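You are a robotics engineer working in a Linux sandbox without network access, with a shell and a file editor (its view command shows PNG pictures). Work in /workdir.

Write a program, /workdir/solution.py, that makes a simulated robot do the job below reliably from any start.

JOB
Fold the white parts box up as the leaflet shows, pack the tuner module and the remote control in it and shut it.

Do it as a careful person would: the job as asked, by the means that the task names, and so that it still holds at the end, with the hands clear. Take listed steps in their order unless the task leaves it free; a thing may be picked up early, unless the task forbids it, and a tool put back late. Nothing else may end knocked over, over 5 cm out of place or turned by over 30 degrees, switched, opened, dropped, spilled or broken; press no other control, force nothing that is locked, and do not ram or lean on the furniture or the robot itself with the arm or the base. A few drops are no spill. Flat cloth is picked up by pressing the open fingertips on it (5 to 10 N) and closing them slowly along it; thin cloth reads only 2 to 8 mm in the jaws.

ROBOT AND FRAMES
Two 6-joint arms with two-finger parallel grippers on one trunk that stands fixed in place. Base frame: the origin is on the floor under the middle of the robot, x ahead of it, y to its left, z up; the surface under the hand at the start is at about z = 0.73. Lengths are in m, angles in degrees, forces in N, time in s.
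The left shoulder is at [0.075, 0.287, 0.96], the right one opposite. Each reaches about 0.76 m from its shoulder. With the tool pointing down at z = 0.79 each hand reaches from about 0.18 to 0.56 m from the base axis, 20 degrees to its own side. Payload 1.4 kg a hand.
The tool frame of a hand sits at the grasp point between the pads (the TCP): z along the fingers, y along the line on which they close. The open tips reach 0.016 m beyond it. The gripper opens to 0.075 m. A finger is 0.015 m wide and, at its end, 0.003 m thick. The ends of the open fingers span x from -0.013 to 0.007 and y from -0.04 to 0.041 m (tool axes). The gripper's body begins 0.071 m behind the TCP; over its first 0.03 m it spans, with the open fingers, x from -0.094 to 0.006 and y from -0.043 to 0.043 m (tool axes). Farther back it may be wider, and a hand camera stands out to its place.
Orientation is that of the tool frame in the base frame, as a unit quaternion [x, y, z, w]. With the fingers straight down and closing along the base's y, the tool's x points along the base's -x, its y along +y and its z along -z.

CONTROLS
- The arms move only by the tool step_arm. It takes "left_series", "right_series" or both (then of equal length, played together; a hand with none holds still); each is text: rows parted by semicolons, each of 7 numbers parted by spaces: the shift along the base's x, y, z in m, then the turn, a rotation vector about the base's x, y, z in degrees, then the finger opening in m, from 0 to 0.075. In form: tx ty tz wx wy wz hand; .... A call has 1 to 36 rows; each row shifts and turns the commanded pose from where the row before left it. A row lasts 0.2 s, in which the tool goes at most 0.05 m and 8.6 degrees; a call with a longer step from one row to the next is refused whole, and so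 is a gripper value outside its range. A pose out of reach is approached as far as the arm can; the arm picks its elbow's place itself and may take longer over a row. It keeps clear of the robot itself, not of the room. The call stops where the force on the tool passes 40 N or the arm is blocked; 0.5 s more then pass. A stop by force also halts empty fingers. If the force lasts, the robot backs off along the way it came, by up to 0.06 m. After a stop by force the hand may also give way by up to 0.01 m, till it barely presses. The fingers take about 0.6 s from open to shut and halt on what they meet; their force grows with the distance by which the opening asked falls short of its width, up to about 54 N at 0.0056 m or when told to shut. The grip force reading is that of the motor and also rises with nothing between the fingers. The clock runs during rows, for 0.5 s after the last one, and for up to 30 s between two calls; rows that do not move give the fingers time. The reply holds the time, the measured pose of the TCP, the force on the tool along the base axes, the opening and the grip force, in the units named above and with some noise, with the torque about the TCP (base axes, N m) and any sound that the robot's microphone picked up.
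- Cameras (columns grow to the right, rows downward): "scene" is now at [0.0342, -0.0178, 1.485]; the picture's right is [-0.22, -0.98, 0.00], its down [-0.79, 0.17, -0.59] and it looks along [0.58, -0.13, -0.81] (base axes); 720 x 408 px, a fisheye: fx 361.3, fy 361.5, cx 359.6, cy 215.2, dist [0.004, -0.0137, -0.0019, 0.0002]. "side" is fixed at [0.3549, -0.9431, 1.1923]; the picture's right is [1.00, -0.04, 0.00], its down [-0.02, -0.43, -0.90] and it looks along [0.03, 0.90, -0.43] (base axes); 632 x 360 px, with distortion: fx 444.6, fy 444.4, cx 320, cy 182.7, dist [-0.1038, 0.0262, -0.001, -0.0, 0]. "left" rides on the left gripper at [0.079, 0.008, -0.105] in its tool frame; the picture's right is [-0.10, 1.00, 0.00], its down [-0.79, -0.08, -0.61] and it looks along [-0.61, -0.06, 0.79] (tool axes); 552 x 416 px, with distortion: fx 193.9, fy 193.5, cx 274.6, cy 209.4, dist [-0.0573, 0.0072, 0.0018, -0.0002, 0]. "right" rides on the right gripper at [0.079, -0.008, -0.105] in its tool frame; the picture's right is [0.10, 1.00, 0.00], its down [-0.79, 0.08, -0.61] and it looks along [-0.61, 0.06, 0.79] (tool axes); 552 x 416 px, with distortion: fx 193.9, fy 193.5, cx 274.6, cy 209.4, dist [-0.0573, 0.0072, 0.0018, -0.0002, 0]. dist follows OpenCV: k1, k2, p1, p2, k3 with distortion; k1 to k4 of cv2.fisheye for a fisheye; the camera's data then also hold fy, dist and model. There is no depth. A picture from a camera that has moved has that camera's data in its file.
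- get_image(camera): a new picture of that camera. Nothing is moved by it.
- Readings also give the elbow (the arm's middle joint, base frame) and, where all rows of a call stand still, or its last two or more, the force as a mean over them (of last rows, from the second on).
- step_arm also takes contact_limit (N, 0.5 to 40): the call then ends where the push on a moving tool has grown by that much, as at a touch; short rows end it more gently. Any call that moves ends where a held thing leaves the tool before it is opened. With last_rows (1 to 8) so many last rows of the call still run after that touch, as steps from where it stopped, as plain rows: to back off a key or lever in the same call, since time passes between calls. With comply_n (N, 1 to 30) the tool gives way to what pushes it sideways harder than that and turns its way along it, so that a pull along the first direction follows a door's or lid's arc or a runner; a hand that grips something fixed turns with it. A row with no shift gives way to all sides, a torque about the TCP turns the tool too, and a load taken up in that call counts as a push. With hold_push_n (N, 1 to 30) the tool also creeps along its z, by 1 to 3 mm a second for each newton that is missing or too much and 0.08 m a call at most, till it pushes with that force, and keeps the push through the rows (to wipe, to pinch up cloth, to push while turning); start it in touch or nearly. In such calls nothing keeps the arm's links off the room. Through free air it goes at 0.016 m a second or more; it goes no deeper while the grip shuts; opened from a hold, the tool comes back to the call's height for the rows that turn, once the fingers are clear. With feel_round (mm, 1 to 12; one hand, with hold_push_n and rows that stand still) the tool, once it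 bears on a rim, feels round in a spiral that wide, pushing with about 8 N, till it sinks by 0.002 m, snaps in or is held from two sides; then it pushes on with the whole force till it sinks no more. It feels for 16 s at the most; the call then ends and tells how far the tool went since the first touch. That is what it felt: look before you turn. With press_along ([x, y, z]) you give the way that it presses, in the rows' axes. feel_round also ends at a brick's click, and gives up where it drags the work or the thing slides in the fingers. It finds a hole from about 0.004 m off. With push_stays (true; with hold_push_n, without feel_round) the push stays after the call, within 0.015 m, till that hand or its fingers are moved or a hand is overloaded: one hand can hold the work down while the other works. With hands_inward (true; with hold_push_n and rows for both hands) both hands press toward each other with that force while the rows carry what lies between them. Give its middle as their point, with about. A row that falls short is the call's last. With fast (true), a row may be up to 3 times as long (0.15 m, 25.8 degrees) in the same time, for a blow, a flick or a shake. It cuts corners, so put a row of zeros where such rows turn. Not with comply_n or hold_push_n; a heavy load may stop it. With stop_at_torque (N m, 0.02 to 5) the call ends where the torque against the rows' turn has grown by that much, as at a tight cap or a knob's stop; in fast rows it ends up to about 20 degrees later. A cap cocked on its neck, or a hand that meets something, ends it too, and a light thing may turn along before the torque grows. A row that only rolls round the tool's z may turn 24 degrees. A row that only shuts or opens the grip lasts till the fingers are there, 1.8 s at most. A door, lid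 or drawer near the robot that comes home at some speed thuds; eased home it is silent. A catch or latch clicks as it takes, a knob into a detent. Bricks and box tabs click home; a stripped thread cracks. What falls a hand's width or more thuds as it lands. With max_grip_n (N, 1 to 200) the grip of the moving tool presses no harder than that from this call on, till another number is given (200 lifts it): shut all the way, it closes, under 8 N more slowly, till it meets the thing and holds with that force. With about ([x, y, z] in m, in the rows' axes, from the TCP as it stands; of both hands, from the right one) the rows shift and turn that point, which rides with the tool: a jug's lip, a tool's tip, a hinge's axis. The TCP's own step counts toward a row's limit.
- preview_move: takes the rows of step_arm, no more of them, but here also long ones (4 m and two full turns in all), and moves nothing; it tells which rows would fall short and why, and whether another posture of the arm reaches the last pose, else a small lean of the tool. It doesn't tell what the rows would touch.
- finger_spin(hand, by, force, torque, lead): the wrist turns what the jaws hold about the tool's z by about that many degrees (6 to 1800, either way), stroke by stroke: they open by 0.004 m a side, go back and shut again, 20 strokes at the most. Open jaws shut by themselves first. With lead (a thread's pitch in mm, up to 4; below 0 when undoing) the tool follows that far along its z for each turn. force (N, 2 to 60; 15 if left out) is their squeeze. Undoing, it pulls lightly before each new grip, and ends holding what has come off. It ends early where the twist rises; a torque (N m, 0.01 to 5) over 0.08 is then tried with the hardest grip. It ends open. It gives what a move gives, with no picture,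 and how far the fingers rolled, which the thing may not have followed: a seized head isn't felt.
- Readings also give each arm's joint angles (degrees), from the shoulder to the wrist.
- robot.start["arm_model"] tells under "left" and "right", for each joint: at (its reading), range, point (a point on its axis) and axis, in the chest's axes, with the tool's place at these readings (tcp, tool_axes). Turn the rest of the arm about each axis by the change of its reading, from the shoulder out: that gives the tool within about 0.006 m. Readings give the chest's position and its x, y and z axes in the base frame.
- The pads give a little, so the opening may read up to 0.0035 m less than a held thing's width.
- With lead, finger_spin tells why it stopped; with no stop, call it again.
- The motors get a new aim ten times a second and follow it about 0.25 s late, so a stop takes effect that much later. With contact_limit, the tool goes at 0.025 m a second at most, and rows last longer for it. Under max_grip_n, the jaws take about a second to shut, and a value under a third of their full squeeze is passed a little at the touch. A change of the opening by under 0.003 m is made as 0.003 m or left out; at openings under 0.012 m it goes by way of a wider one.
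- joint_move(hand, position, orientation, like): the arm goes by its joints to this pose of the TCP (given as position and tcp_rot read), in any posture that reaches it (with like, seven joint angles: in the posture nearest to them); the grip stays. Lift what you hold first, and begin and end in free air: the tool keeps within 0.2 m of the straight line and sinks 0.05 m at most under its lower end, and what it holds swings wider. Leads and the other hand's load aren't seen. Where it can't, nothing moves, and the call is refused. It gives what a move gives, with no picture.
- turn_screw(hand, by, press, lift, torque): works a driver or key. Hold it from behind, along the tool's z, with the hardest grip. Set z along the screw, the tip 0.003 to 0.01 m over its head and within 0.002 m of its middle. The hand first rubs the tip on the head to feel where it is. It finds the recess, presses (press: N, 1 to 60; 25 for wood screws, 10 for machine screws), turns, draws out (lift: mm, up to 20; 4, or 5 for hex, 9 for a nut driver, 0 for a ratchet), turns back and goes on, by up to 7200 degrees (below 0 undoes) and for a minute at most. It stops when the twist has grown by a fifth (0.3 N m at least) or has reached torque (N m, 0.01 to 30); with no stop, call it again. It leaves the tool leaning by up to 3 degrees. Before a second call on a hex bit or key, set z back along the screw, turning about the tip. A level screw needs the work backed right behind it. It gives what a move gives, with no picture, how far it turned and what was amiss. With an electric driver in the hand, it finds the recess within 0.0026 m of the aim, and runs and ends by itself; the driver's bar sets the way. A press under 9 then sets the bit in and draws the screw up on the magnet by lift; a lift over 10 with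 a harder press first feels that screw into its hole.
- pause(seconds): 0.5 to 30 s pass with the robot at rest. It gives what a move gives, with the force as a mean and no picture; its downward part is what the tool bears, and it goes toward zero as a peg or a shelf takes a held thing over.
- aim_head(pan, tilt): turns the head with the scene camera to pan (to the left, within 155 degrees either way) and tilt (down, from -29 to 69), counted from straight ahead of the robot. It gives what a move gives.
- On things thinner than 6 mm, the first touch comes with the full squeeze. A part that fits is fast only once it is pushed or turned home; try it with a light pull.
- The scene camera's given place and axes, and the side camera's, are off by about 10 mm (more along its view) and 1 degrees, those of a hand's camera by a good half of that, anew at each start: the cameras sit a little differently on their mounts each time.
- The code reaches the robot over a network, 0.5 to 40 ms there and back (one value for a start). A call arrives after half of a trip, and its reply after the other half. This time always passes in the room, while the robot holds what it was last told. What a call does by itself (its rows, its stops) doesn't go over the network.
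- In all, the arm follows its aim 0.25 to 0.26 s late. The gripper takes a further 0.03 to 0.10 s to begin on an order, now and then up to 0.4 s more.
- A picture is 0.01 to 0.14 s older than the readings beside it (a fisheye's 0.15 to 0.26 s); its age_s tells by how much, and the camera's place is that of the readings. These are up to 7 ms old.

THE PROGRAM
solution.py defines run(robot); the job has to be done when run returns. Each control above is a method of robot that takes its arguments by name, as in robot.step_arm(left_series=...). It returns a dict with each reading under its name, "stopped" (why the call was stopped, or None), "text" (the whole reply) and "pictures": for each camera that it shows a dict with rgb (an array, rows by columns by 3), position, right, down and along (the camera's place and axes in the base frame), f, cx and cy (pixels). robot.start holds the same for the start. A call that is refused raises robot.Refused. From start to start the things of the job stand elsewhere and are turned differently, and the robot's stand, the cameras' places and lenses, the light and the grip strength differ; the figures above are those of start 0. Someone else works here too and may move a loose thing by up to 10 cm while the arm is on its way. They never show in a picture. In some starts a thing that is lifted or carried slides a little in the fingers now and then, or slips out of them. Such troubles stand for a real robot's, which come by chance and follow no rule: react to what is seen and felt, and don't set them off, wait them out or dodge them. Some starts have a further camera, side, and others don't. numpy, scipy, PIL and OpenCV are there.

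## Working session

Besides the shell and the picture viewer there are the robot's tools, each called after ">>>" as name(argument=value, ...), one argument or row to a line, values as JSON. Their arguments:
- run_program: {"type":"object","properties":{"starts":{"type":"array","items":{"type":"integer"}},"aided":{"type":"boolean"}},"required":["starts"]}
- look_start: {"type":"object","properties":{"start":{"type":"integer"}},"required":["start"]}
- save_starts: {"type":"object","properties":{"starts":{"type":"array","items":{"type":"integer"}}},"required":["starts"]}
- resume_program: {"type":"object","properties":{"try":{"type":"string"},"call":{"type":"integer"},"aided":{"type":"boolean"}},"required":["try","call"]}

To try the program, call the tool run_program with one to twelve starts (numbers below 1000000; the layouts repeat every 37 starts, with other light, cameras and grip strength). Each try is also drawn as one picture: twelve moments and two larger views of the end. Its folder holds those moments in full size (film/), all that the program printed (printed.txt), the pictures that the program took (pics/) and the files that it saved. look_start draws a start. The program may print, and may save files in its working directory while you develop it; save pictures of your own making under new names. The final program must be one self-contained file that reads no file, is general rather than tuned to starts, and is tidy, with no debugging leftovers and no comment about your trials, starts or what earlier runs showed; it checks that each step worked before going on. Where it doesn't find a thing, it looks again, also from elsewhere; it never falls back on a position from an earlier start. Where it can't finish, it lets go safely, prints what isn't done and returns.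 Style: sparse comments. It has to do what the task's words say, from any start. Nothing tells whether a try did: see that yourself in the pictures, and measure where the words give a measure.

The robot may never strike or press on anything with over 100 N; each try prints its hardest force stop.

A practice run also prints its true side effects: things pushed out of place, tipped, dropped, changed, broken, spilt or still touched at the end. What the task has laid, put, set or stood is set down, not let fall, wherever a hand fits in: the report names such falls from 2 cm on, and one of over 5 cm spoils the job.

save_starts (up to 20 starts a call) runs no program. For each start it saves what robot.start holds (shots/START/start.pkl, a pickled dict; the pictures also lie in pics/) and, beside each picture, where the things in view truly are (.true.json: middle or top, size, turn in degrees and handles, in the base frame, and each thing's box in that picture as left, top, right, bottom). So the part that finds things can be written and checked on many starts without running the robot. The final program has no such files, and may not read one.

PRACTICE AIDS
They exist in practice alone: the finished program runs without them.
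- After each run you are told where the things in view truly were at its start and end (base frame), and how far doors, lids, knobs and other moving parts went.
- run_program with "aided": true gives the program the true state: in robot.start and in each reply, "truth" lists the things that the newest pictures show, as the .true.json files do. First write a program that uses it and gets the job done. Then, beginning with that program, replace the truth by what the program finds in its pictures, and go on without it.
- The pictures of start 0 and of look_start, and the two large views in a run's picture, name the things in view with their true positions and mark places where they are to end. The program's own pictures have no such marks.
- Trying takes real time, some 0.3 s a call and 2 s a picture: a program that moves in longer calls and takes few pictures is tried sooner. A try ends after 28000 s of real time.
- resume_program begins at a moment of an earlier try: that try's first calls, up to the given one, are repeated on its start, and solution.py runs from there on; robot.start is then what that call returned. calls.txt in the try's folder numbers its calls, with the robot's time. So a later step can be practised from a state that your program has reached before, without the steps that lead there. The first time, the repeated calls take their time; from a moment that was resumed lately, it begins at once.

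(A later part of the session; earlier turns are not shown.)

```bash
cd /workdir && cat src/e_plan.py src/f_fold.py src/g_walls.py
```

```text
# ---------------------------------------------------------------- choosing postures

class Option:
    """One way to do a step: the room that the arm takes for it, and its least margin (1 is ample)."""

    def __init__(self, rig, hand, key, ways, card, cost=0.0):
        self.hand, self.key, self.cost = hand, key, cost
        self.margin, rooms = 1.2, []
        arm, upper = rig.arms[hand], np.s_[len(HAND):len(HAND) + 5]
        for way in ways:
            q = arm.joints(way)
            if q is None:
                self.margin = -9
                break
            aim = q + arm.strain(q, way)
            self.limit((np.minimum(q, aim) - LOW) / 10, (HIGH - np.maximum(q, aim)) / 10, (min(q[2], aim[2]) - 30) / 20)
            if self.margin < 0:
                self.margin -= 1
                break
            balls = arm_balls(hand, q + arm.error, way.opening)
            gripper = balls[:len(HAND)]
            self.limit(chest_gap(np.delete(balls, upper, 0)) / 20,
                       (rig.belief.table[1] + 0.35 * (balls[:, 2] - TABLE) - balls[:, 0] - balls[:, 3]) / 15,
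                       (gripper[:, 2] - gripper[:, 3] - TABLE - 3)[HAND[:, 2] < -30] / 10)
            if len(card):
                self.limit((cdist(gripper[:, :3], card).min(1) - gripper[:, 3]) / 12)
            rooms.append(balls)
            if way.force.any():
                # The robot keeps its commanded pose clear of itself, and takes a far one for being blocked.
                rooms.append(np.delete(arm_balls(hand, aim, way.opening), np.s_[BARE:upper.stop], 0) - (0, 0, 0, 8))
                stretch = norm(forward(hand, aim)[0] - forward(hand, q)[0])
                self.limit(chest_gap(rooms[-1]) / 20, ((150 if way is ways[0] else 220) - stretch) / 40)
        self.room = np.concatenate(rooms) if self.margin > -1 else None

    def limit(self, *margins):
        self.margin = min(self.margin, *map(np.min, margins))

    @property
    def worth(self):
        return 3 * min(self.margin, 1) - self.cost


def best(options):
    return max(options, key=lambda option: option.worth)


def best_pair(workers, holders):
    """The worth and margin of the best two options that keep the arms apart, and the two."""
    workers, holders = (sorted((o for o in options if o.margin > -1), key=lambda o: -o.worth)
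                        for options in (workers, holders))
    found = (-np.inf, -9, None, None)
    for a in workers:
        for b in holders:
            if min(a.worth - b.cost, b.worth - a.cost) > found[0]:
                margin = min(a.margin, b.margin, gap(a.room, b.room) / 25, 1)
                found = max(found, (3 * margin - a.cost - b.cost, margin, a, b), key=lambda f: f[0])
    return found


def holding(box, key, push=0.0):
    """Shut fingers that press on a spot of the box."""
    spot, toward, tilt, camera = key
    return Way(box.point(*spot), attitude(toward + camera, toward, tilt), TIP, 0.0, -Z * push)


def holders(rig, hand, spots, card, push=18):
    box, side = rig.box, 1 if hand == 'left' else -1
    keys = itertools.product(spots, side * vec(50, 90, 130), (10, 25, 40), (0, -45, 45, -90, 90))
    return [Option(rig, hand, key, [holding(box, key, push)], card, key[2] / 100 + spots.index(key[0]) * 0.03) for key in keys]


def with_holder(rig, workers, spots, card, push=18):
    """The best of these options together with a hold by the other hand."""
    found = [(-np.inf, -9, None, None)]
    for hand in HANDS:
        own = [option for option in workers if option.hand == hand and option.margin > 0]
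        if own:
            found.append(best_pair(own, holders(rig, other(hand), spots, card, push)))
    return max(found, key=lambda f: f[0])[1:]


def hold(rig, option, push=18):
    hand, key = option.hand, option.key
    rig.approach(hand, holding(rig.box, key).moved(Z * 75))
    way = holding(rig.box, key)
    rig.go(hand, way.moved(Z * 6), way.moved(Z * 2), way, way.but(force=-Z * push))


def release(rig, hand):
    way = rig.arms[hand].way.but(force=ZERO, torque=ZERO)
    up = -way.R[:, 2]
    rig.go(hand, way, way.moved(Z * 8), way.moved(Z * 8 + up * 70))


# ---------------------------------------------------------------- folding with one hand

class Edge:
    """A panel with a free edge: its crease's middle, the way out from there, its width, places to take it."""

    def __init__(self, middle, out, width, places):
        self.middle, self.out, self.width, self.places = vec(*middle, 0), out, width, places
        self.along = np.cross(Z, out)


EDGES = {'top': Edge((0, -129.6), -Y, 63.4, (0, -15, 15)), 'flap': Edge((0, 262.6), Y, 49.6, (0, -40, 40)),
         'right side': Edge((96.5, 0), X, 58.2, (0, -45, 45)), 'left side': Edge((-96.5, 0), -X, 58.2, (0, -45, 45)),
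         'right wing': Edge((92, 213), X, 50.1, (0, -10, 10)), 'left wing': Edge((-92, 213), -X, 50.1, (0, -10, 10))}
LEAN = 45.0
KEPT = 0.49, 0.6
CREEP = 0.025


def pinching(box, edge, key, inset, lean=-2.5, opening=OPEN, push=0.0, torque=0.0, height=CARD, squeeze=0.0):
    """One fingertip on the parent panel, so far inside the crease, with the hand leaning inward."""
    place, side, pitch = key
    along = box.way(*edge.along)
    camera = azimuth(along * side)
    R = rot(-along * lean) @ attitude(camera, camera, pitch)
    tip = TIP + (6 * np.sign(pitch), -np.sign(R[:, 1] @ box.way(*edge.out)) * opening / 2, 0)
    spot = box.point(*(edge.middle + edge.along * place - edge.out * inset + Z * height))
    return Way(spot, R, tip, opening - squeeze, -Z * push, -along * torque)


def plan_fold(rig, box, name):
    edge, card, options = EDGES[name], box.standing(family(name)), []
    states = [(12, -2.5, OPEN, 22, -500), (12, 25, 60, 19, 250), (15, LEAN, 60, 19, 250), (45, LEAN, 25, 19, 250)]
    for hand, *key in itertools.product(HANDS, edge.places, (1, -1), (-25, -12, 0, 12, 25)):
        ways = [pinching(box, edge, key, *state) for state in states[:2 if name == 'top' else 4]]
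        options.append(Option(rig, hand, key, ways, card, abs(key[2]) / 33 + abs(key[0]) / 66))
    return best(options)


def angle_of(box, name):
    return box.angles[name] + box.angles['inner'] * (name == 'top')


def expect_fold(rig, name, angle, sigma):
    if name == 'top':
        rig.belief.expect('top', angle / 2, 3)
        rig.belief.expect('inner', angle / 2, sigma)
    else:
        rig.belief.expect(name, angle, sigma)
    rig.belief.doubt(SLOTS['box'], (4, 4, 1.5))


def inset_for(edge, angle):
    return min(69 - edge.width * cos(angle) - CARD * sin(angle), 0.85 * edge.width)


def dwell(angle, top, aim):
    """How long to hold a crease at the top angle for it to creep to its aim, rather too briefly."""
    left = angle + 4 if angle > 0.42 * top else max(min(top * KEPT[1], top - 25), angle)
    return float(np.clip((aim - left) / ((top - left) * CREEP), 0, 2 if top < aim + 10 else 12))


def pinch(rig, hand, name, key, aim, most):
    """Pins the parent panel with one finger and bends the panel up with the other."""
    box, edge = rig.box, EDGES[name]
    angle, width = angle_of(box, name), edge.width
    inset = inset_for(edge, angle)

    def way(*state, **more):
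        return pinching(box, edge, key, inset, *state, **more)

    def opening(lean, angle):
        if angle < 90 + lean:
            return inset * cos(lean) + width * cos(angle - lean) + 1.5
        return (inset * sin(angle) + CARD) / sin(angle - lean)

    def carried(lean):
        """The panel's angle while its edge sticks to the outer pad."""
        return lean + np.degrees(np.arcsin(min((width * sin(angle) + inset * sin(lean)) / width, 1))) - 0.001

    first, torque = (-2.5, -500) if angle < 8 else (0, 0)
    slides = carried(most) > most + 50
    if slides:
        top = min(aim / KEPT[1], 90 + most + np.degrees(np.arcsin(inset * cos(most) / width)), 165)
        end = opening(most, top)
    else:
        top, end = carried(most), opening(most, carried(most)) - 4
    wait = dwell(angle, top, aim)
    bite = 7 if angle < 8 else 5
    rows = [way(first, height=z) for z in (5, 3, 2)]
    rows += [way(first, OPEN, 22 * t, torque * t) for t in np.linspace(0.2, 1, 5)]
    rig.play({hand: rows}, max_grip_n=16 if angle < 25 else 13)
    rows = [way(first, opening(0, carried(0)), 22, torque, squeeze=bite)] * 2
    for lean in np.linspace(first, most, int((most - first) / 7) + 2)[1:]:
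        span = max(opening(lean, carried(lean)), end)
        rows.append(way(lean, span, 20, 250, squeeze=min(bite + 2, span - end + 5 * (not slides))))
    if slides:
        rows += [way(most, g, 20, 250, squeeze=min(bite, g - end)) for g in np.linspace(span, end, 8)[1:]]
    rows += [rows[-1]] * (1 + int(wait * 5))
    back = [(most, end + 10, 16), (most, end + 22, 13), (most - 7, end + 35, 11), (most - 14, end + 48, 9), (most - 21, OPEN, 7)]
    rows += [way(lean, min(g, OPEN), push) for lean, g, push in back]
    rows += through(rows[-1], way(12, OPEN, 3), way(5, height=6))
    if rig.attempt({hand: rows}):
        here = rig.arms[hand].way.at(rows[0].tip * (1, rig.arms[hand].width / rows[0].opening, 1))
        rig.play({hand: [here.but(opening=g, tip=here.tip * (1, g / here.opening, 1)) for g in np.linspace(here.opening + 10, OPEN, 4)]})
    rig.go(hand, way(height=14), way(height=70), way(height=75).moved(box.way(*edge.out) * -40 * (top > 110)), max_grip_n=200)
    note(rig, hand, 'pinch from %.0f inset %.0f top %.0f end %.0f wait %.1f' % (angle, inset, top, end, wait))  #D
    expect_fold(rig, name, min(max(min(top - 17, top * KEPT[0]), angle) + wait * (top - angle) * CREEP, aim), 12)


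def fold(rig, name, least, aim):
    """Bends a panel, pinch by pinch, till it stays at the least angle."""
    edge, option = EDGES[name], plan_fold(rig, rig.box, name)
    note(rig, None, 'FOLD', name, option.hand, option.key, round(option.margin, 2))  #D
    if option.margin < 0:
        raise Trouble(f'the {name} is out of reach')
    hand, key = option.hand, option.key

    def hover(height):
        return pinching(rig.box, edge, key, inset_for(edge, angle_of(rig.box, name)), height=height)
    rig.park(other(hand))
    rig.approach(hand, hover(75))
    for _ in range(9):
        if angle_of(rig.box, name) >= least:
            return
        rig.go(hand, hover(70), hover(14))
        rig.look(hand)
        rig.go(hand, hover(8))
        pinch(rig, hand, name, key, aim, LEAN if aim > 30 else 28)
        rig.look(hand)


# ---------------------------------------------------------------- folding with two hands

def corner(ear):
    return (1 if 'right' in ear else -1), (1 if 'back' in ear else -1)


def sweeping(box, ear, key, angle, slack=14.0, height=24.0, out=0.0, push=0.0):
    """One finger against an ear at this angle, the other outside the ear's side wall."""
    (s, t), (side, pitch, lean, twist) = corner(ear), key
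    R = rot(box.way(0, s) * lean) @ attitude(azimuth(box.way(0, -t * side)) + twist, azimuth(box.way(0, t)), pitch)
    opening, normal = 6 + slack + 42 * sin(angle), vec(s * cos(angle), t * sin(angle), 0)
    tip = TIP + (6 * side, -np.sign(R[:, 1] @ box.way(s, 0)) * (opening / 2 + 3 * (angle < 90)), 0)
    spot = vec(s * (98 + out - 42 * sin(angle)), t * (68.3 + 42 * cos(angle)), height) + normal * CARD / 2
    return Way(box.point(*spot), R, tip, opening, box.way(*-normal * push))


def cracking(box, ear, key, angle, height=14.0, out=0.0, push=0.0):
    """The outer pad against the ear. Pushed any higher, the side wall tips in and the ear jams on the floor."""
    way = sweeping(box, ear, key, angle, 0, height, out, push).moved(box.way(0, corner(ear)[1] * 6 * cos(angle)))
    return way.but(opening=45.0, tip=vec(way.tip[0], -np.sign(way.tip[1]) * 22.5, way.tip[2]))


def plan_ear(rig, box, ear):
    card, workers = box.standing(family(PANELS[ear][0])), []
    for hand, (side, pitch), lean, twist in itertools.product(
            HANDS, ((1, -20), (1, 0), (1, 15), (1, 30), (-1, 15), (-1, 30)), (3, 12), (0, -20, 20)):
        key = side, pitch, lean, twist
        ways = [cracking(box, ear, key, 0, out=25), cracking(box, ear, key, 60), sweeping(box, ear, key, 90, push=2),
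                sweeping(box, ear, key, 150, 0)]
        cost = abs(pitch - (8 if side > 0 else 35)) / 60 + 0.4 * (side < 0) + abs(lean - 6) / 50 + abs(twist) / 50
        workers.append(Option(rig, hand, key, ways, card, cost))
    return with_holder(rig, workers, [(0, -corner(ear)[1] * y, CARD) for y in (50, 100, 150)], box.standing())


def fold_ear(rig, ear, least, aim):
    """Sweeps an ear round and squeezes it against its side wall, while the other hand holds the box."""
    margin, worker, holder = plan_ear(rig, rig.box, ear)
    if margin < 0:
        raise Trouble(f'the {ear} is out of reach')
    hand, key, wall, top = worker.hand, worker.key, PANELS[ear][0], 150
    note(rig, None, 'EAR', ear, hand, key, holder.key, round(margin, 2))  #D

    def way(*state, **more):
        return sweeping(rig.box, ear, key, *state, **more)

    def astride(angle, *state):
        return cracking(rig.box, ear, key, angle, *state)
    rig.park(hand)
    hold(rig, holder)
    rig.approach(hand, astride(0, 85, -25))
    for _ in range(4):
        angle = rig.box.angles[ear]
        if angle >= least:
            break
        if angle < 30:
            above = astride(angle, 85, 25)
            rig.play({hand: line(rig.arms[hand].way, above) + line(above, astride(angle, 8, 20), 5)
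                      + [astride(angle, 7, 10)] + [astride(a, 7 + a / 5, 0, 2) for a in np.linspace(angle, 70, 8)]})
            note(rig, hand, 'cracked')  #D
            rig.go(hand, astride(45, 20), astride(35, 24, 8), astride(35, 85, 8))
        wait, out, start = dwell(angle, top, aim), 24 * np.tan(np.radians(key[2])), np.clip(angle - 35, 0, 45)
        rows = line(rig.arms[hand].way, way(start, 0, 85, 10)) + line(way(start, 0, 85, 10), way(start, 0, 14, 10), 5)
        rows += [way(a, min(a / 6, 8), 12 + a / 10, push=2) for a in np.linspace(start, 120, 10)]
        rows += [way(120 + (top - 120) * t, 8 * (1 - t), out=out * t, push=2 * (1 - t)) for t in np.linspace(0.2, 1, 5)]
        rig.play({hand: rows + [rows[-1]] * 2})
        note(rig, hand, 'top, wait %.1f' % wait)  #D
        if wait > 1.5:
            rig.call('pause', seconds=wait - 1)
        rows = [way(a, 3 + (top - a) / 10, out=out) for a in np.linspace(top, 60, 9)]
        above = way(55, 16, 85, out)
        rig.attempt({hand: rows + through(rows[-1], above, above.moved(rig.box.way(corner(ear)[0] * -35, 0)))})
        note(rig, hand, 'up')  #D
        rig.belief.expect(ear, aim - 5, 12)
        rig.belief.expect(wall, rig.box.angles[wall], 4)
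        rig.look(hand)
    rig.park(hand)
    release(rig, holder.hand)


def nudging(box, panel, key, y, lean, opening=0.0, push=0.0, ahead=0.0):
    """The leading fingertip on a panel's outer face, at this y of the flat blank, the hand leaning outward."""
    (place, side, pitch), k, inward = key, NAMES.index(panel), box.way(0, -np.sign(y))
    camera = azimuth(box.way(side, 0))
    R = rot(np.cross(inward, Z) * lean) @ attitude(camera, camera, pitch)
    tip = TIP + (6 * np.sign(pitch), np.sign(R[:, 1] @ inward) * (opening / 2 + 1.5), 0)
    return Way(box.on(k, vec(place, y, 0)), R, tip, opening, box.R[k, :, 2] * push + inward * ahead)


NUDGES = list(itertools.product((0, -20, 20), (1, -1), (-25, -12, 0, 12, 25)))


def rolling(box, key, front, roll, reach, *state):
    return nudging(box.folded({'front': front, 'top': roll / 2, 'inner': roll / 2}), 'inner', key, -136.4 - reach, *state)


def plan_roll(rig, box):
    states = [(0, 12, 70, 40), (15, 27, 46, 40, 0, 3), (90, 40, 42, 22, 0, 5), (90, 100, 38, 20, 52, 6, 3),
              (90, 180, 42, 0, 10, 0, 6)]
    card = box.standing(family('front') + ['right front ear', 'left front ear'])
    swept = np.concatenate([box.folded({'front': 90, 'top': a, 'inner': a}).standing() for a in (20, 45)])
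    workers = [Option(rig, hand, key, [rolling(box, key, *state) for state in states], card, abs(key[0]) / 100 + abs(key[2]) / 60)
               for hand in HANDS for key in NUDGES]
    return with_holder(rig, workers, [(x, y, CARD) for y in (35, 20, 50) for x in (0, -40, 40)], swept)


def between(*states, count):
    """States that run evenly from each of these to the next."""
    return [state for a, b in zip(states, states[1:]) for state in np.linspace(a, b, count + 1)[1:]]


def roll_front(rig):
    """Raises the front wall, rolls its top over the ears and squeezes the inner wall home."""
    margin, worker, holder = plan_roll(rig, rig.box)
    if margin < 0:
        raise Trouble('the front wall is out of reach')
    hand, key = worker.hand, worker.key
    note(rig, None, 'ROLL', hand, key, holder.key, round(margin, 2))  #D

    def way(*state):
        return rolling(rig.box, key, *state)

    def entry():
        box = rig.box
        spot = way(box.angles['front'], angle_of(box, 'top'), 56, 40).moved(box.way(0, -14, -12))
        return spot.moved(Z * max(TABLE + 6 - spot.p[2], 0))
    rig.park(hand)
    hold(rig, holder)
    rig.approach(hand, entry().moved(rig.box.way(0, -15, 60)))
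    rig.go(hand, entry().moved(rig.box.way(0, -8, 10)), entry())
    note(rig, hand, 'entry')  #D
    front, roll = rig.box.angles['front'], angle_of(rig.box, 'top')
    states = [(front, roll, 52, 40, 0, 0, 0), (max(front, 15), roll + 12, 46, 40, 0, 2.5, 0),
              (max(front, 45), roll + 15, 43, 35, 0, 2.5, 0), (max(front, 70), roll + 18, 42, 28, 0, 3, 0), (90, roll + 20, 42, 22, 0, 4, 0)]
    states += [(90, max(75, roll + 25), 40, 20, 45, 5, 2), (90, max(100, roll + 30), 38, 20, 50, 6, 3), (90, 130, 38, 12, 42, 4, 5),
               (90, 160, 40, 3, 24, 1, 6), (90, 180, 42, 0, 8, 0, 6)]
    rig.go(hand, entry().moved(rig.box.way(0, 14)))
    for a, b in zip(states, states[1:]):
        rig.play({hand: [way(*state) for state in between(a, b, count=5)]})
        note(rig, hand, fmt(b))  #D
        rig.picture('scene')  #D
    rig.play({hand: [way(90, 180, 42, 0, 10, 0, 6).but(opening=0)] * 6})
    note(rig, hand, 'squeezed')  #D
    last = way(90, 180, 42, 0, 10).at(TIP).but(opening=30)
    rig.attempt({hand: [last] * 3 + line(last, last.moved(Z * 70), 4)})
    note(rig, hand, 'open')  #D
    for name in ('front', 'top', 'inner', 'right side', 'left side', 'right front ear', 'left front ear'):
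        rig.belief.expect(name, 90, 2)
    rig.park(hand)
    release(rig, holder.hand)
```

```bash
cd /workdir && cat src/c_see.py src/z_debug.py
```

```text
# ---------------------------------------------------------------- seeing

class Camera:
    def __init__(self, picture):
        self.rgb = np.asarray(picture['rgb'])
        self.develop()
        self.p = vec(*picture['position']) * 1000
        self.R = self.square([picture[k] for k in ('right', 'down', 'along')])
        self.f, self.centre = vec(picture['f'], picture.get('fy', picture['f'])), vec(picture['cx'], picture['cy'])
        self.k = vec(*picture.get('dist', [0] * 5))
        self.fisheye = picture.get('model') == 'fisheye'

    def develop(self):
        self.red, green, self.blue = cv2.split(cv2.GaussianBlur(self.rgb.astype(np.float32), (0, 0), 0.7))
        self.grey = (self.red + green + self.blue) / 3
        self.light = np.log(self.grey + 8)
        self.warmth = (self.red - self.blue) / (self.red + self.blue + 10)

    @staticmethod
    def square(axes):
        u, _, v = np.linalg.svd(np.array(axes, float).T)
        return u @ v

    def placed(self, p, R):
        cam = copy.copy(self)
        cam.p, cam.R = p, R
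        return cam

    def shifted(self, x):
        return self.placed(self.p + self.R @ x[:3], self.R @ rot(x[3:]))

    def project(self, points):
        x, y, z = np.moveaxis((points - self.p) @ self.R, -1, 0)
        k = self.k
        if self.fisheye:
            r = np.hypot(x, y) + 1e-9
            t = np.arctan2(r, z)
            scale = t * np.polyval([*k[3::-1], 1], t * t) / r
            u, v = x * scale, y * scale
        else:
            z = np.maximum(z, 0.1)
            x, y = x / z, y / z
            r = np.minimum(x * x + y * y, 5.0)
            scale = 1 + r * (k[0] + r * (k[1] + r * k[4]))
            u = x * scale + 2 * k[2] * x * y + k[3] * (r + 2 * x * x)
            v = y * scale + k[2] * (r + 2 * y * y) + 2 * k[3] * x * y
        return np.stack([u, v], -1) * self.f + self.centre

    def sees(self, points, border=4):
        size = np.array(self.rgb.shape[1::-1])
        view, at = points - self.p, self.project(points)
        ahead = view @ self.R[:, 2] > 0.35 * norm(view, axis=-1)
        return ahead & (at > border).all(-1) & (at < size - 1 - border).all(-1)

    def across(self, points, along):
        """Where edges lie in the picture, the normals there, and their pixels per mm."""
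        at = self.project(points)
        t = self.project(points + along) - at
        size = norm(t, axis=-1) + 1e-9
        return at, t[:, ::-1] * (-1, 1) / size[:, None], size


def sample(image, at):
    return map_coordinates(image, [at[..., 1], at[..., 0]], order=1, mode='nearest')


def peak(slopes, scores, steps):
    i = np.clip(scores.argmax(1), 1, slopes.shape[1] - 2)
    rows = np.arange(len(i))
    a, b, c = slopes[rows, i - 1], slopes[rows, i], slopes[rows, i + 1]
    return scores[rows, i], steps[i] + 0.5 * np.clip(0.5 * (a - c) / np.minimum(a - 2 * b + c, -1e-6), -1, 1)


def hidden(eye, rays, far, balls):
    centres = balls[:, :3] - eye
    along = rays @ centres.T
    return ((dot(centres, centres) - along ** 2 < balls[:, 3] ** 2) & (along > 0) & (along < far[:, None])).any(1)


def fit_mount(picture, hand):
    """The pose of a hand's camera in its tool frame, from the edges of the open fingers."""
    s = 1 if hand == 'left' else -1
    axes = [(-0.0975 * s, 0.9952, 0), (-0.787, -0.077 * s, -0.6121), (-0.6092, -0.0598 * s, 0.7908)]
    first = Camera(picture).placed(vec(79.4, s * 7.8, -104.9), Camera.square(axes))
    corners = np.array([(7.14, 18.78, -42), (6.15, 7.48, -12.32), (6.15, 2.74, 14.46), (6.15, 0, 14.46),
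                        (-6.12, 0, 14.46), (-34.49, 0.78, -20)]) + Y * OPEN / 2
    spread = (np.linspace(0.1, 0.9, 12), np.linspace(0.15, 0.85, 10), [0.5] * 3, (0.35, 0.5, 0.65),
              np.linspace(0.1, 0.9, 12))
    edges = [((a + (b - a) * t) * (1, side, 1), side * (b - a) * (1, side, 1) / 100)
             for side in (1, -1) for a, b, ts in zip(corners, corners[1:], spread) for t in ts]
    points, along = map(np.array, zip(*edges))
    grey = first.grey
    soft = np.log(cv2.GaussianBlur(grey, (0, 0), 1.2) + 5)
    normals = first.across(points, along)[1]
    lateral = np.arange(-18, 18.1, 1.5)
    shifts = np.array(list(itertools.product(lateral, lateral, np.arange(-27, 27.1, 3))))
    at = first.project(points - (shifts @ first.R.T)[:, None])
    scores = np.clip(sample(soft, at + 2.5 * normals) - sample(soft, at - 2.5 * normals), -0.3, 0.6).mean(1)
    x, sigma = np.r_[shifts[scores.argmax()], ZERO], np.repeat((6, 0.55), 3)
    for reach in (3, 2, 2):
        at, normals, _ = first.shifted(x).across(points, along)
        steps = np.arange(-reach - 1, reach + 1.01, 0.5)
        profile = sample(grey, at[:, None] + normals[:, None] * steps[:, None])
        slopes = profile[:, 2:] - profile[:, :-2]
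        strength, offset = peak(slopes, slopes, steps[1:-1])
        seen, ok = at + normals * offset[:, None], strength > 6

        def misfit(x):
            return np.r_[dot(first.shifted(x).project(points) - seen, normals)[ok], x / sigma * 0.5]
        x = least_squares(misfit, x, loss='cauchy', f_scale=0.5, x_scale=sigma).x
    cam = first.shifted(x)
    return cam.p, cam.R


class Outline:
    """The edges of the white faces that a camera should see: against brown, or faintly against other faces."""

    def __init__(self, cam, shape, balls, table, skip=()):
        points, face = shape.on(RIM_PANEL, RIM), shape.R[RIM_PANEL, :, 2]
        out = np.einsum('nij,nj->ni', shape.R[RIM_PANEL], RIM_OUT)
        face = face * np.sign(dot(cam.p - points, face))[:, None]
        points = points + face * CARD / 2
        far = norm(points - cam.p, axis=1)
        rays = (points - cam.p) / far[:, None]
        along = np.cross(face, out)
        beside = np.cross(rays, along)
        beside *= (np.sign(dot(beside, out)) / (norm(beside, axis=1) + 1e-9))[:, None]
        pixel = far / cam.f[0]
        i = np.flatnonzero(cam.sees(points) & (-dot(rays, face) * 40 > 4 * pixel) & (abs(dot(rays, along)) < 0.95))
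        i = i[~hidden(cam.p, rays[i], far[i], balls) & ~np.isin(RIM_PANEL[i], [NAMES.index(name) for name in skip])]
        probes = rays[i] + beside[i] * vec(-2.5, 1, 4)[:, None, None] / cam.f[0]
        hits = shape.hits(cam.p, probes.reshape(-1, 3)).reshape(len(NAMES), 3, -1)
        hits[RIM_PANEL[i], :, np.arange(len(i))] = np.inf
        inside, close, outside = hits.min(0)
        ground = points[i, 0] + rays[i, 0] * (points[i, 2] - TABLE) / np.maximum(-rays[i, 2], 1e-6)
        brown = np.isinf(close) & np.isinf(outside) & (rays[i, 2] < -0.15) & (ground > table[0]) & (ground < table[1])
        brown |= RIM_CUT[i] & (-dot(rays[i], out[i]) * CARD > 2.2 * pixel[i])
        faint = RIM_CUT[i] & np.isfinite(outside) & (abs(dot(shape.R[hits[:, 2].argmin(0), :, 2], face[i])) < 0.8)
        keep = (np.minimum(inside, close) > far[i] - 3) & (brown | faint)
        i, self.brown = i[keep], brown[keep]
        self.points, self.panel, self.pixel = points[i], RIM_PANEL[i], pixel[i]
        self.at, normals, size = cam.across(self.points, along[i])
        self.normals = normals * np.sign(dot(normals, cam.project(self.points + beside[i]) - self.at))[:, None]
        self.weight = np.minimum(size * 6 / 5, 1) * np.where(self.brown, 1, 0.6)

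    def contrast(self, cam, at, reach):
        """From -0.5 to 1, how much the picture looks like these edges at these places."""
        step = self.normals * np.reshape(reach, (-1, 1))
        warmer = (sample(cam.warmth, at + step) - sample(cam.warmth, at - step)) / 0.15
        inner, middle, outer = (sample(cam.light, at + step * t) for t in (-1, 0.3, 1))
        change = np.maximum(abs(outer - inner), np.minimum(inner, outer) - middle) / 0.15
        return np.clip(np.where(self.brown, warmer, change), -0.5, 1)

    def measure(self, cam, reach):
        """How far out from each place the edge lies in the picture, and whether it was found."""
        steps = np.arange(-reach - 3, reach + 3.01, 0.5)
        at = self.at[:, None] + self.normals[:, None] * steps[:, None]
        red, blue, warmth, light = (sample(image, at) for image in (cam.red, cam.blue, cam.warmth, cam.light))
        browner = np.maximum(blue[:, :-2] - blue[:, 2:], 0.8 * (red[:, 2:] - red[:, :-2]))[:, 5:-5]
        slopes = np.where(self.brown[:, None], browner, 120 * abs(light[:, :-2] - light[:, 2:])[:, 5:-5])
        fits = np.where(self.brown[:, None], warmth[:, 9:-3] - warmth[:, 1:-11] > 0.05, reach <= 5)
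        strength, offset = peak(slopes, slopes * fits, steps[6:-6])
        return offset + 0.28 * self.brown, (strength > 4) & (abs(offset) < reach)


SLOTS = {'left': slice(0, 6), 'right': slice(6, 12), 'scene': slice(12, 18), 'box': slice(18, 21)}
CREASES = slice(21, None)
DRIFT = vec(0.2, 0.2, 0.25, 0.45, 0.35, 0.35)
EFFORTS = (((), (8, 5, 3, 2)), (((15, 4, 3),), (5, 3, 2)), ((), (30, 20, 12, 6, 3, 2)),
           (((40, 8, 6), (8, 3, 2)), (14, 8, 5, 3, 2)))


class Belief:
    """A Kalman filter over the errors of the joint readings and of the scene camera, the box's place
    and the angles of its creases."""

    def __init__(self, mounts):
        self.mounts, self.table = mounts, (180.0, 570.0)
        sigma = np.r_[[1, 1.5, 2, 2.5, 2, 2] * 2, 8, 8, 15, 1, 1, 1, 100, 100, 90, [0.3] * (len(NAMES) - 1)]
        self.x, self.P = np.zeros(len(sigma)), np.diag(sigma ** 2)
        self.x[SLOTS['box']] = 420, 60, 180

    def shape(self, x=None):
        x = self.x if x is None else x
        return Shape(*x[SLOTS['box']], dict(zip(NAMES[1:], x[CREASES])))

    def doubt(self, slot, sigma):
        i = np.arange(len(self.x))[slot]
        self.P[i, i] += np.square(sigma)

    def expect(self, name, angle, sigma):
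        i = CREASES.start + NAMES.index(name) - 1
        self.P[i], self.P[:, i] = 0, 0
        self.x[i], self.P[i, i] = angle, sigma ** 2

    def camera(self, name, cam, q, x=None):
        error = (self.x if x is None else x)[SLOTS[name]]
        if name == 'scene':
            return cam.shifted(error)
        (p, R), (place, turn) = forward(name, q + error), self.mounts[name]
        return cam.placed(p + R @ place, R @ turn)

    def search(self, cam, balls, skip, x, span, turn, step):
        """The best place of the box on a grid about its supposed one."""
        shape = self.shape(x)
        edge = Outline(cam, shape, balls, self.table, skip)
        line = np.arange(-(span // step), span // step + 1) * step
        shifts = np.array(list(itertools.product(line, line, [0])))
        normals, best = edge.normals, (-np.inf, None)
        for yaw in np.arange(-(turn // (step * 0.4)), turn // (step * 0.4) + 1) * step * 0.4:
            points = (edge.points - shape.origin) @ rot(Z * yaw).T + shape.origin
            if turn > 20:
                edge.normals = normals @ rot(Z * yaw)[:2, :2]
            reach = np.clip(0.9 * step / edge.pixel, 2, 12)
            scores = edge.contrast(cam, cam.project(points + shifts[:, None]), reach) @ edge.weight
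            scores = scores / (edge.weight.sum() + 1) - 0.03 * (norm(shifts, axis=1) / span) ** 2
            if scores.max() > best[0]:
                best = scores.max(), (*shifts[scores.argmax(), :2], yaw)
        x[SLOTS['box']] += best[1]

    def scan(self, cam, balls, x, i):
        """The best angle of one crease, which may be far from the expected one."""
        mean, sigma = self.x[i], self.P[i, i] ** 0.5
        angles, scores = np.arange(0, min(mean + 3 * sigma, 130), 2.5), []
        for x[i] in angles:
            edge = Outline(cam, self.shape(x), balls, self.table)
            reach = np.clip(1.6 / edge.pixel, 1.5, 3)
            scores.append((edge.contrast(cam, edge.at, reach) - 0.4) @ edge.weight)
        x[i] = angles[np.argmax(scores - np.minimum(0.5 * ((angles - mean) / sigma) ** 2, 4))]

    def slopes(self, name, cam, q, x, edge):
        shape = self.shape(x)
        pull = np.stack([dot(cam.project(edge.points + d * 0.1) - edge.at, edge.normals) for d in (X, Y, Z)], 1) * 10

        def turning(centres, axes):
            return np.radians(dot(np.cross(axes, edge.points[:, None] - centres), pull[:, None]))
        J = np.zeros((len(pull), len(x)))
        J[:, SLOTS['box']] = np.c_[pull[:, :2], turning(shape.origin[None], Z[None])]
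        pivots, axes = (np.array([PANELS[n][k] for n in NAMES[1:]]) for k in (1, 2))
        panels = np.arange(1, len(NAMES))
        J[:, CREASES] = turning(shape.on(panels, pivots), np.einsum('nij,nj->ni', shape.R[1:], axes)) * HANGS[edge.panel]
        if name == 'scene':
            J[:, SLOTS[name]] = -np.c_[pull @ cam.R, turning(cam.p[None], cam.R.T)]
        else:
            J[:, SLOTS[name]] = -turning(*chain(name, q + x[SLOTS[name]])[:2])
        return J

    def refine(self, name, raw, q, balls, skip, x, reaches):
        prior = np.linalg.inv(self.P)
        for reach in reaches:
            cam = self.camera(name, raw, q, x)
            edge = Outline(cam, self.shape(x), balls, self.table, skip)
            offset, found = edge.measure(cam, reach)
            J, dx = self.slopes(name, cam, q, x, edge), np.zeros(len(x))
            for _ in range(5):
                misfit = offset - J @ dx
                w = found * edge.weight / (1 + (misfit / max(0.6, reach / 4)) ** 2) / 1.5 ** 2
                information = prior + J.T * w @ J
                dx = np.linalg.solve(information, J.T @ (w * offset) + prior @ (self.x - x))
            x = x + dx
        good = edge.weight[found & (abs(misfit) < 1.2)].sum()
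        return good / (edge.weight.sum() + 15), x, np.linalg.inv(information)

    def update(self, name, raw, q, balls, efforts=EFFORTS):
        """Takes in a picture, unless too few of the box's edges are found in it."""
        if name in HANDS:
            self.doubt(SLOTS[name], DRIFT)
        self.doubt(CREASES, np.where(self.x[CREASES] > 5, 0.7, 0.05))
        loose = {i: panel for i, panel in enumerate(NAMES[1:], CREASES.start) if self.P[i, i] > 6 ** 2}
        skip, tries = [child for panel in loose.values() for child in family(panel)], []
        for grids, reaches in efforts:
            x = self.x.copy()
            for grid in grids:
                self.search(self.camera(name, raw, q), balls, skip, x, *grid)
            tries.append(self.refine(name, raw, q, balls, skip, x, reaches))
            if tries[-1][0] > 0.7:
                break
        self.share, x, P = max(tries, key=lambda t: t[0])
        if loose:
            for i in loose:
                self.scan(self.camera(name, raw, q, x), balls, x, i)
                self.x[i] = x[i]
            self.share, x, P = self.refine(name, raw, q, balls, (), x, (4, 3, 2))
        if self.share > 0.45:
            self.x, self.P = x, P
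        return self.share > 0.45


# ================================================================ debugging
import os, pickle, sys, time
np.set_printoptions(precision=1, suppress=True, linewidth=200)
TRUE = {'front wall': 'front', 'wall top': 'top', 'inner wall': 'inner', 'back wall': 'back', 'lid flap': 'flap',
        'right lid wing': 'right wing', 'left lid wing': 'left wing'}
class D: calls = 0; angles = {}; pose = None; things = {}; shown = {}; cheat = True; tilt = 0; t0 = time.time(); z = 0
def short(n): return ''.join(w[0].upper() for w in n.split()[:-1]) + n.split()[-1]
def fmt(v, d=0): return ' '.join('%.*f' % (d, x) for x in v)
def take(reply):
    for t in reply.get('truth') or []:
        n = t['name'][16:]; n = TRUE.get(n, n)
        if t['name'] == 'white parts box': D.pose = vec(t['centre'][0] * 1000, t['centre'][1] * 1000, t['yaw']); D.tilt = t['tilt']; D.z = t['centre'][2] * 1000 - 731
        elif t['name'].startswith('white parts box') and 'now' in t: D.angles[n] = t['now']
        else: D.things[t['name']] = t
def note(rig, hand, *words):
    out = [D.calls, *words]
    if hand:
        a = rig.arms[hand]; b = rig.box; w = a.here(); J = jacobian(hand, a.q, a.way.tip)[:3]; W = 1 / (FRICTION * STIFFNESS + 30)
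        F = np.linalg.lstsq(np.r_[J.T * W[:, None], np.eye(3) / 20], np.r_[STIFFNESS * (inverse(hand, *a.command) - a.q) * W, ZERO], rcond=None)[0]
        out += ['|', hand[0], 'tip', fmt((w.p - b.origin) @ b.axes), 'err', fmt((w.p - a.way.p) @ b.axes), 'F', fmt(F @ b.axes), 'g %.1f' % a.width]
    ch = {n: v for n, v in D.angles.items() if abs(v - D.shown.get(n, 0)) > 1.5}; D.shown.update(ch)
    out += ['|', *('%s %.0f' % (short(n), v) for n, v in ch.items())]
    if D.pose is not None:
        d = D.pose - D.shown.get('pose', D.pose); d[2] = wrap(d[2])
        if abs(d).max() > 2 or D.tilt > 1.5: out += ['| box moved', fmt(d), 'tilt %.0f' % D.tilt]
        if abs(d).max() > 2 or 'pose' not in D.shown: D.shown['pose'] = D.pose
    print(*out)
def save(rig):
    os.makedirs('st', exist_ok=True)
    pickle.dump(({k: v for k, v in vars(rig).items() if k not in ('robot', 'reply')}, {k: v for k, v in vars(D).items() if k[0] != '_'}), open('st/%d.pkl' % D.calls, 'wb'))
_call, _attempt, _rest, _glance, _picture = Rig.call, Rig.attempt, Rig.rest, Rig.glance, Rig.picture
def call(rig, control, **kw):
    r = _call(rig, control, **kw); D.calls += 1; take(r)
    extra = [l[:170] for l in r['text'].split('\n') if 'left_position' in r and not l.startswith(('left_', 'right_', 'time', 'chest', 'head', 'left joints', 'right joints', 'stops so far'))]
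    if extra: print('  ', D.calls, '>>', extra)
    return r
def attempt(rig, *a, **k): r = _attempt(rig, *a, **k); save(rig); return r
def rest(rig, hand): _rest(rig, hand); save(rig)
def picture(rig, name):
    cam = _picture(rig, name); c = copy.copy(cam); del c.red, c.blue, c.grey, c.light, c.warmth
    pickle.dump(dict(cam=c, name=name, q={h: a.q for h, a in rig.arms.items()}, width={h: a.width for h, a in rig.arms.items()}, belief=rig.belief, balls=rig.blockers(name), angles=dict(D.angles), pose=D.pose, things=D.things), open('p_%03d_%s.pkl' % (D.calls, name), 'wb'))
    D.last = cam; return cam
def cheat(rig, sigma=2):
    B = rig.belief; i = np.arange(18, 21); B.P[i], B.P[:, i] = 0, 0; B.x[i] = D.pose; B.P[i, i] = np.square([sigma, sigma, sigma / 3])
    for n, v in D.angles.items(): B.expect(n, v, 2 if v > 2 else 0.3)
def glance(rig, name, **kw):
    before = copy.deepcopy((rig.belief.x, rig.belief.P)); found = _glance(rig, name, **kw)
    if D.pose is None: return found
    d = rig.belief.x[18:21] - D.pose; d[2] = wrap(d[2]); A = rig.box.angles
    fresh = [TRUE.get(t['name'][16:], t['name'][16:]) for t in rig.reply.get('truth') or []]
    bad = {short(n): '%.0f/%.0f' % (A[n], v) for n, v in D.angles.items() if abs(A[n] - v) > 4 and n not in ('top', 'inner')}
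    if abs(A['top'] + A['inner'] - D.angles.get('top', 0) - D.angles.get('inner', 0)) > 5: bad['roll'] = '%.0f+%.0f' % (A['top'], A['inner'])
    if not found or bad or abs(d[:2]).max() > 9 or abs(d[2]) > 4:
        print('  ', D.calls, 'VISION', name, found, '%.2f' % rig.belief.share, fmt(d, 1), bad)
        if D.cheat:
            rig.belief.x, rig.belief.P = before; cheat(rig); q = rig.arms[name].q if name in HANDS else None
            rig.belief.update(name, D.last, q, rig.blockers(name)); found = True
            for arm in rig.arms.values():
                if not arm.way.force.any(): arm.way = arm.here()
    return found
Rig.call, Rig.attempt, Rig.rest, Rig.glance, Rig.picture = call, attempt, rest, glance, picture
class Loader(pickle.Unpickler):
    def find_class(self, module, name): return globals()[name] if name in ('Belief', 'Arm', 'Way', 'Camera', 'Option', 'Thing', 'Shape') else super().find_class(module, name)
def load(f): return Loader(open(f, 'rb')).load()
def begin(robot, state=None):
    sys.stdout = open('log.txt', 'w', buffering=1)
    import types; sys.modules.setdefault(Rig.__module__, types.SimpleNamespace(**globals()))
    if not state:
        take(robot.start); return Rig(robot)
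    rig = Rig.__new__(Rig); a, d = load('/workdir/runs/%s/st/%d.pkl' % state); vars(rig).update(a)
    for k, v in d.items(): setattr(D, k, v)
    rig.robot, rig.reply = robot, robot.start; take(robot.start)
    for arm in rig.arms.values(): arm.read(robot.start)
    return rig

def overlay(cam, shape, balls, scale=2):
    e = Outline(cam, shape, balls, (180, 570)); off, found = e.measure(cam, 2); im = cv2.resize(cam.rgb[..., ::-1], None, fx=scale, fy=scale, interpolation=cv2.INTER_CUBIC).copy()
    for p, o, f in zip(e.at, off, found): cv2.circle(im, tuple(np.round((p + 0.5) * scale - 0.5).astype(int).tolist()), 1, (0, 200, 0) if f and abs(o) < 1.2 else (255, 100, 0) if f else (0, 0, 255), -1)
    return im

def true_thing(name):
    t = Thing(name, *{'tuner module': (84, 17, -19), 'remote control': (120, 16, 32)}[name]); T = D.things[name]
    t.p, t.yaw = vec(T['centre'][0] * 1000, T['centre'][1] * 1000, TABLE), T['yaw'] + 90
    return t
def step(f, rig, *a):
    try: f(rig, *a)
    except Trouble as e:
        print('TROUBLE', e)
        for h in HANDS: rig.rest(h)
        rig.park()
```

```bash
cd /workdir && cat src/h_pack.py src/i_lid.py exp/e.py; cat tools/log.sh; ls exp tools runs; ls runs/032_start7 | head -20
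```

```text
# ---------------------------------------------------------------- packing

class Thing:
    def __init__(self, name, length, height, place):
        self.name, self.length, self.height, self.place = name, length, height, place
        self.p, self.yaw = None, None


WIDTH = 42.0


def grasping(spot, camera, tilt, opening):
    return Way(spot + Z * 6, attitude(camera, camera, tilt), TIP, opening)


def plan_pack(rig, box, thing):
    options, card = [], box.cloud(family('front') + ['base', 'right back ear', 'left back ear'])
    for hand, take, put, tilt in itertools.product(HANDS, (0, 180), (0, 180), (0, -15, 15, -30, 30)):
        ways = [grasping(thing.p + Z * z, thing.yaw + take, tilt, OPEN) for z in (0, 70)]
        ways += [grasping(box.point(0, thing.place, z), box.yaw + put, tilt, WIDTH + 6) for z in (CARD, 80)]
        options.append(Option(rig, hand, (take, put, tilt), ways, card[card[:, 2] > TABLE + 6], abs(tilt) / 30))
    return best(options)


def pack(rig, thing):
    option = plan_pack(rig, rig.box, thing)
    if option.margin < 0:
        raise Trouble(f'the {thing.name} is out of reach')
    hand, (take, put, tilt) = option.hand, option.key
    note(rig, None, 'PACK', thing.name, hand, option.key, round(option.margin, 2))  #D
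    rig.park(other(hand))
    grasp = grasping(thing.p, thing.yaw + take, tilt, OPEN)
    rig.travel({hand: grasp.moved(Z * 70)})
    rig.rest(hand)
    rig.picture(hand)  #D
    rig.go(hand, grasp.moved(Z * 25), grasp)
    rig.picture(hand)  #D
    grasp = grasp.but(opening=0.0)
    rig.play({hand: [grasp] * 7}, max_grip_n=25)
    note(rig, hand, 'grasped')  #D
    rig.go(hand, grasp.moved(Z * 40))

    def over(height):
        return grasping(rig.box.point(0, thing.place, CARD + height), rig.box.yaw + put, tilt, 0.0)
    rig.approach(hand, over(80))
    rig.go(hand, over(25), over(5), over(0), over(0).but(force=-Z * 4))
    note(rig, hand, 'put')  #D
    free = over(0).but(opening=WIDTH + 7)
    rig.attempt({hand: [free] * 3 + line(free, free.moved(Z * 80), 5)}, max_grip_n=200)
    note(rig, hand, 'free', D.things[thing.name])  #D
    rig.picture(hand)  #D


# ---------------------------------------------------------------- the lid

def lifting(box, key, back, lid, opening=0.0, push=0.0):
    """The flap between the fingers."""
    (place, side, pitch), box = key, box.folded({'back': back, 'lid': lid})
    camera = azimuth(box.way(side, 0))
    R = rot(box.way(box.angles['flap'] - 90 + 0.8 * (back + lid), 0)) @ attitude(camera, camera, pitch)
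    return Way(box.on(NAMES.index('flap'), vec(place, 287, CARD / 2)), R, TIP, opening, Z * push)


def shutting(box, key, back, lid, reach, *state):
    return nudging(box.folded({'back': back, 'lid': lid}), 'lid', key, 129.7 + reach, *state)


def plan_lid(rig, box, spots):
    states = [(8, 2, 150, 40), (25, 10, 118, 40, 0, 2), (90, 15, 115, 25, 0, 2), (90, 30, 115, 20, 0, 3)]
    swept = np.concatenate([box.standing(family('front')), box.folded({'back': 90, 'lid': 28}).standing(family('front'))])
    workers, empty = [], np.zeros((0, 3))
    for hand in HANDS:
        for key in NUDGES:
            ways = [lifting(box, key, 0, 0, 40), lifting(box, key, 22, 8, 0, 2)] + [shutting(box, key, *state) for state in states]
            option = Option(rig, hand, key, ways, empty, abs(key[0]) / 100 + abs(key[2]) / 60)
            option.limit(Option(rig, hand, key, [shutting(box, key, 90, 90, 115, 0, 0, 12)], empty).margin)
            workers.append(option)
    return with_holder(rig, workers, spots, swept, 12)


def shut_lid(rig, spots):
    """Lifts the lid by its flap, gets a finger under it and sweeps it over."""
    margin, worker, holder = plan_lid(rig, rig.box, spots)
    if margin < 0:
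        raise Trouble('the lid is out of reach')
    hand, key = worker.hand, worker.key
    note(rig, None, 'LID', hand, key, holder.key, round(margin, 2))  #D
    rig.park(hand)
    hold(rig, holder, 12)

    def flap(*state):
        return lifting(rig.box, key, *state)

    def way(*state):
        return shutting(rig.box, key, *state)

    def entry():
        spot = way(rig.box.angles['back'], rig.box.angles['lid'], 133, 40).moved(rig.box.way(0, 14, -14))
        return spot.moved(Z * max(TABLE + 6 - spot.p[2], 0))
    rig.approach(hand, flap(0, 0, 40).moved(Z * 60))
    rig.go(hand, flap(0, 0, 40))
    rig.play({hand: [flap(0, 0)] * 4 + [flap(22 * t, 8 * t, 0, 2) for t in np.linspace(0, 1, 8)] + [flap(22, 8, 0, 2)] * 5})
    note(rig, hand, 'lifted')  #D
    free = flap(8, 2, 45)
    rig.attempt({hand: line(flap(22, 8), flap(8, 2), 4) + [free] * 3 + line(free, free.moved(Z * 50))})
    rig.belief.expect('back', 10, 7)
    rig.belief.expect('lid', 1, 3)
    rig.go(hand, entry().moved(rig.box.way(0, 25, 110)), entry().moved(rig.box.way(0, 25, 50)))
    rig.look(hand)
    note(rig, hand, 'let go')  #D
    rig.go(hand, entry().moved(rig.box.way(0, 8, 10)), entry(), entry().moved(rig.box.way(0, -14)))
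    back, lid = rig.box.angles['back'], rig.box.angles['lid']
    states = [(back, lid, 128, 40, 0, 0), (max(back, 25), lid + 10, 118, 40, 0, 1.5), (max(back, 60), lid + 12, 115, 32, 0, 1.5),
              (90, lid + 15, 115, 25, 0, 2), (90, max(lid + 15, 28), 115, 20, 0, 2.5)]
    for a, b in zip(states, states[1:]):
        rig.play({hand: [way(*state) for state in between(a, b, count=6)]})
        note(rig, hand, fmt(b))  #D
    rig.picture('scene')  #D
    release(rig, holder.hand)
    rig.go(holder.hand, rig.arms[holder.hand].way.moved(rig.box.way(0, -70, 20)))
    note(rig, hand, 'holder gone')  #D
    states = [states[-1], (90, 42, 105, 16, 0, 2.5), (90, 55, 98, 12, 0, 2.5), (90, 75, 92, 5, 0, 3), (90, 90, 90, 0, 0, 8)]
    for a, b in zip(states, states[1:]):
        rig.play({hand: [way(*state) for state in between(a, b, count=5)]})
        note(rig, hand, fmt(b))  #D
        rig.picture('scene')  #D
    rig.call('pause', seconds=20)
    release(rig, hand)
    note(rig, hand, 'released')  #D
    rig.belief.expect('back', 89, 3)
    rig.belief.expect('lid', 88, 7)
    rig.park()
    rig.picture('scene')  #D
def run(robot):
    rig = begin(robot); cheat(rig); rig.belief.table = 200, 610; rig.park(); rig.picture('scene')
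    for n in ('right side', 'left side'): step(fold, rig, n, 88, 93)
    for n in ('right front ear', 'left front ear', 'right back ear', 'left back ear'): step(fold_ear, rig, n, 79, 86)
    step(fold, rig, 'top', 10, 17)
    rig.park(); rig.picture('scene')
    step(roll_front, rig)
    rig.park(); rig.picture('scene')
    if D.angles['top'] + D.angles['inner'] < 160: return
    for n in ('right wing', 'left wing'): step(fold, rig, n, 90, 97)
    step(fold, rig, 'flap', 103, 110)
    rig.park(); rig.picture('scene')
    for n in ('remote control', 'tuner module'): step(pack, rig, true_thing(n))
    rig.park(); rig.picture('scene')
    step(shut_lid, rig, [(x, -10, 20) for x in (0, -25, 25)])
#!/bin/bash
d=$(ls -d /workdir/runs/* | tail -1); echo $d; cat $d/log.txt | cut -c1-${1:-220}
exp:
e.py

runs:
003_start3
004_start3
005_start21
006_start21
007_start21
008_start21
009_start31
010_start2
011_start13
011_start15
012_start15
013_start15
014_start2
015_start2
016_start2
017_start2
018_start2
019_start15
020_start15
021_start0
022_start0
023_start0
024_start7
025_start7
026_start7
027_start7
028_start7
029_start7
030_start7
031_start7
032_start17
032_start26
032_start27
032_start7

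tools:
build.py
crop.py
log.sh
mont.py
plot.py
rect.py
see.py
seeall.py
sheet.py
summ.py
calls.txt
film
film.png
log.txt
p_002_scene.pkl
p_005_right.pkl
p_008_right.pkl
p_014_right.pkl
p_017_right.pkl
p_023_right.pkl
p_026_right.pkl
p_032_right.pkl
p_035_right.pkl
p_042_right.pkl
p_045_right.pkl
p_051_right.pkl
p_054_right.pkl
p_061_right.pkl
p_064_right.pkl
p_067_right.pkl
```

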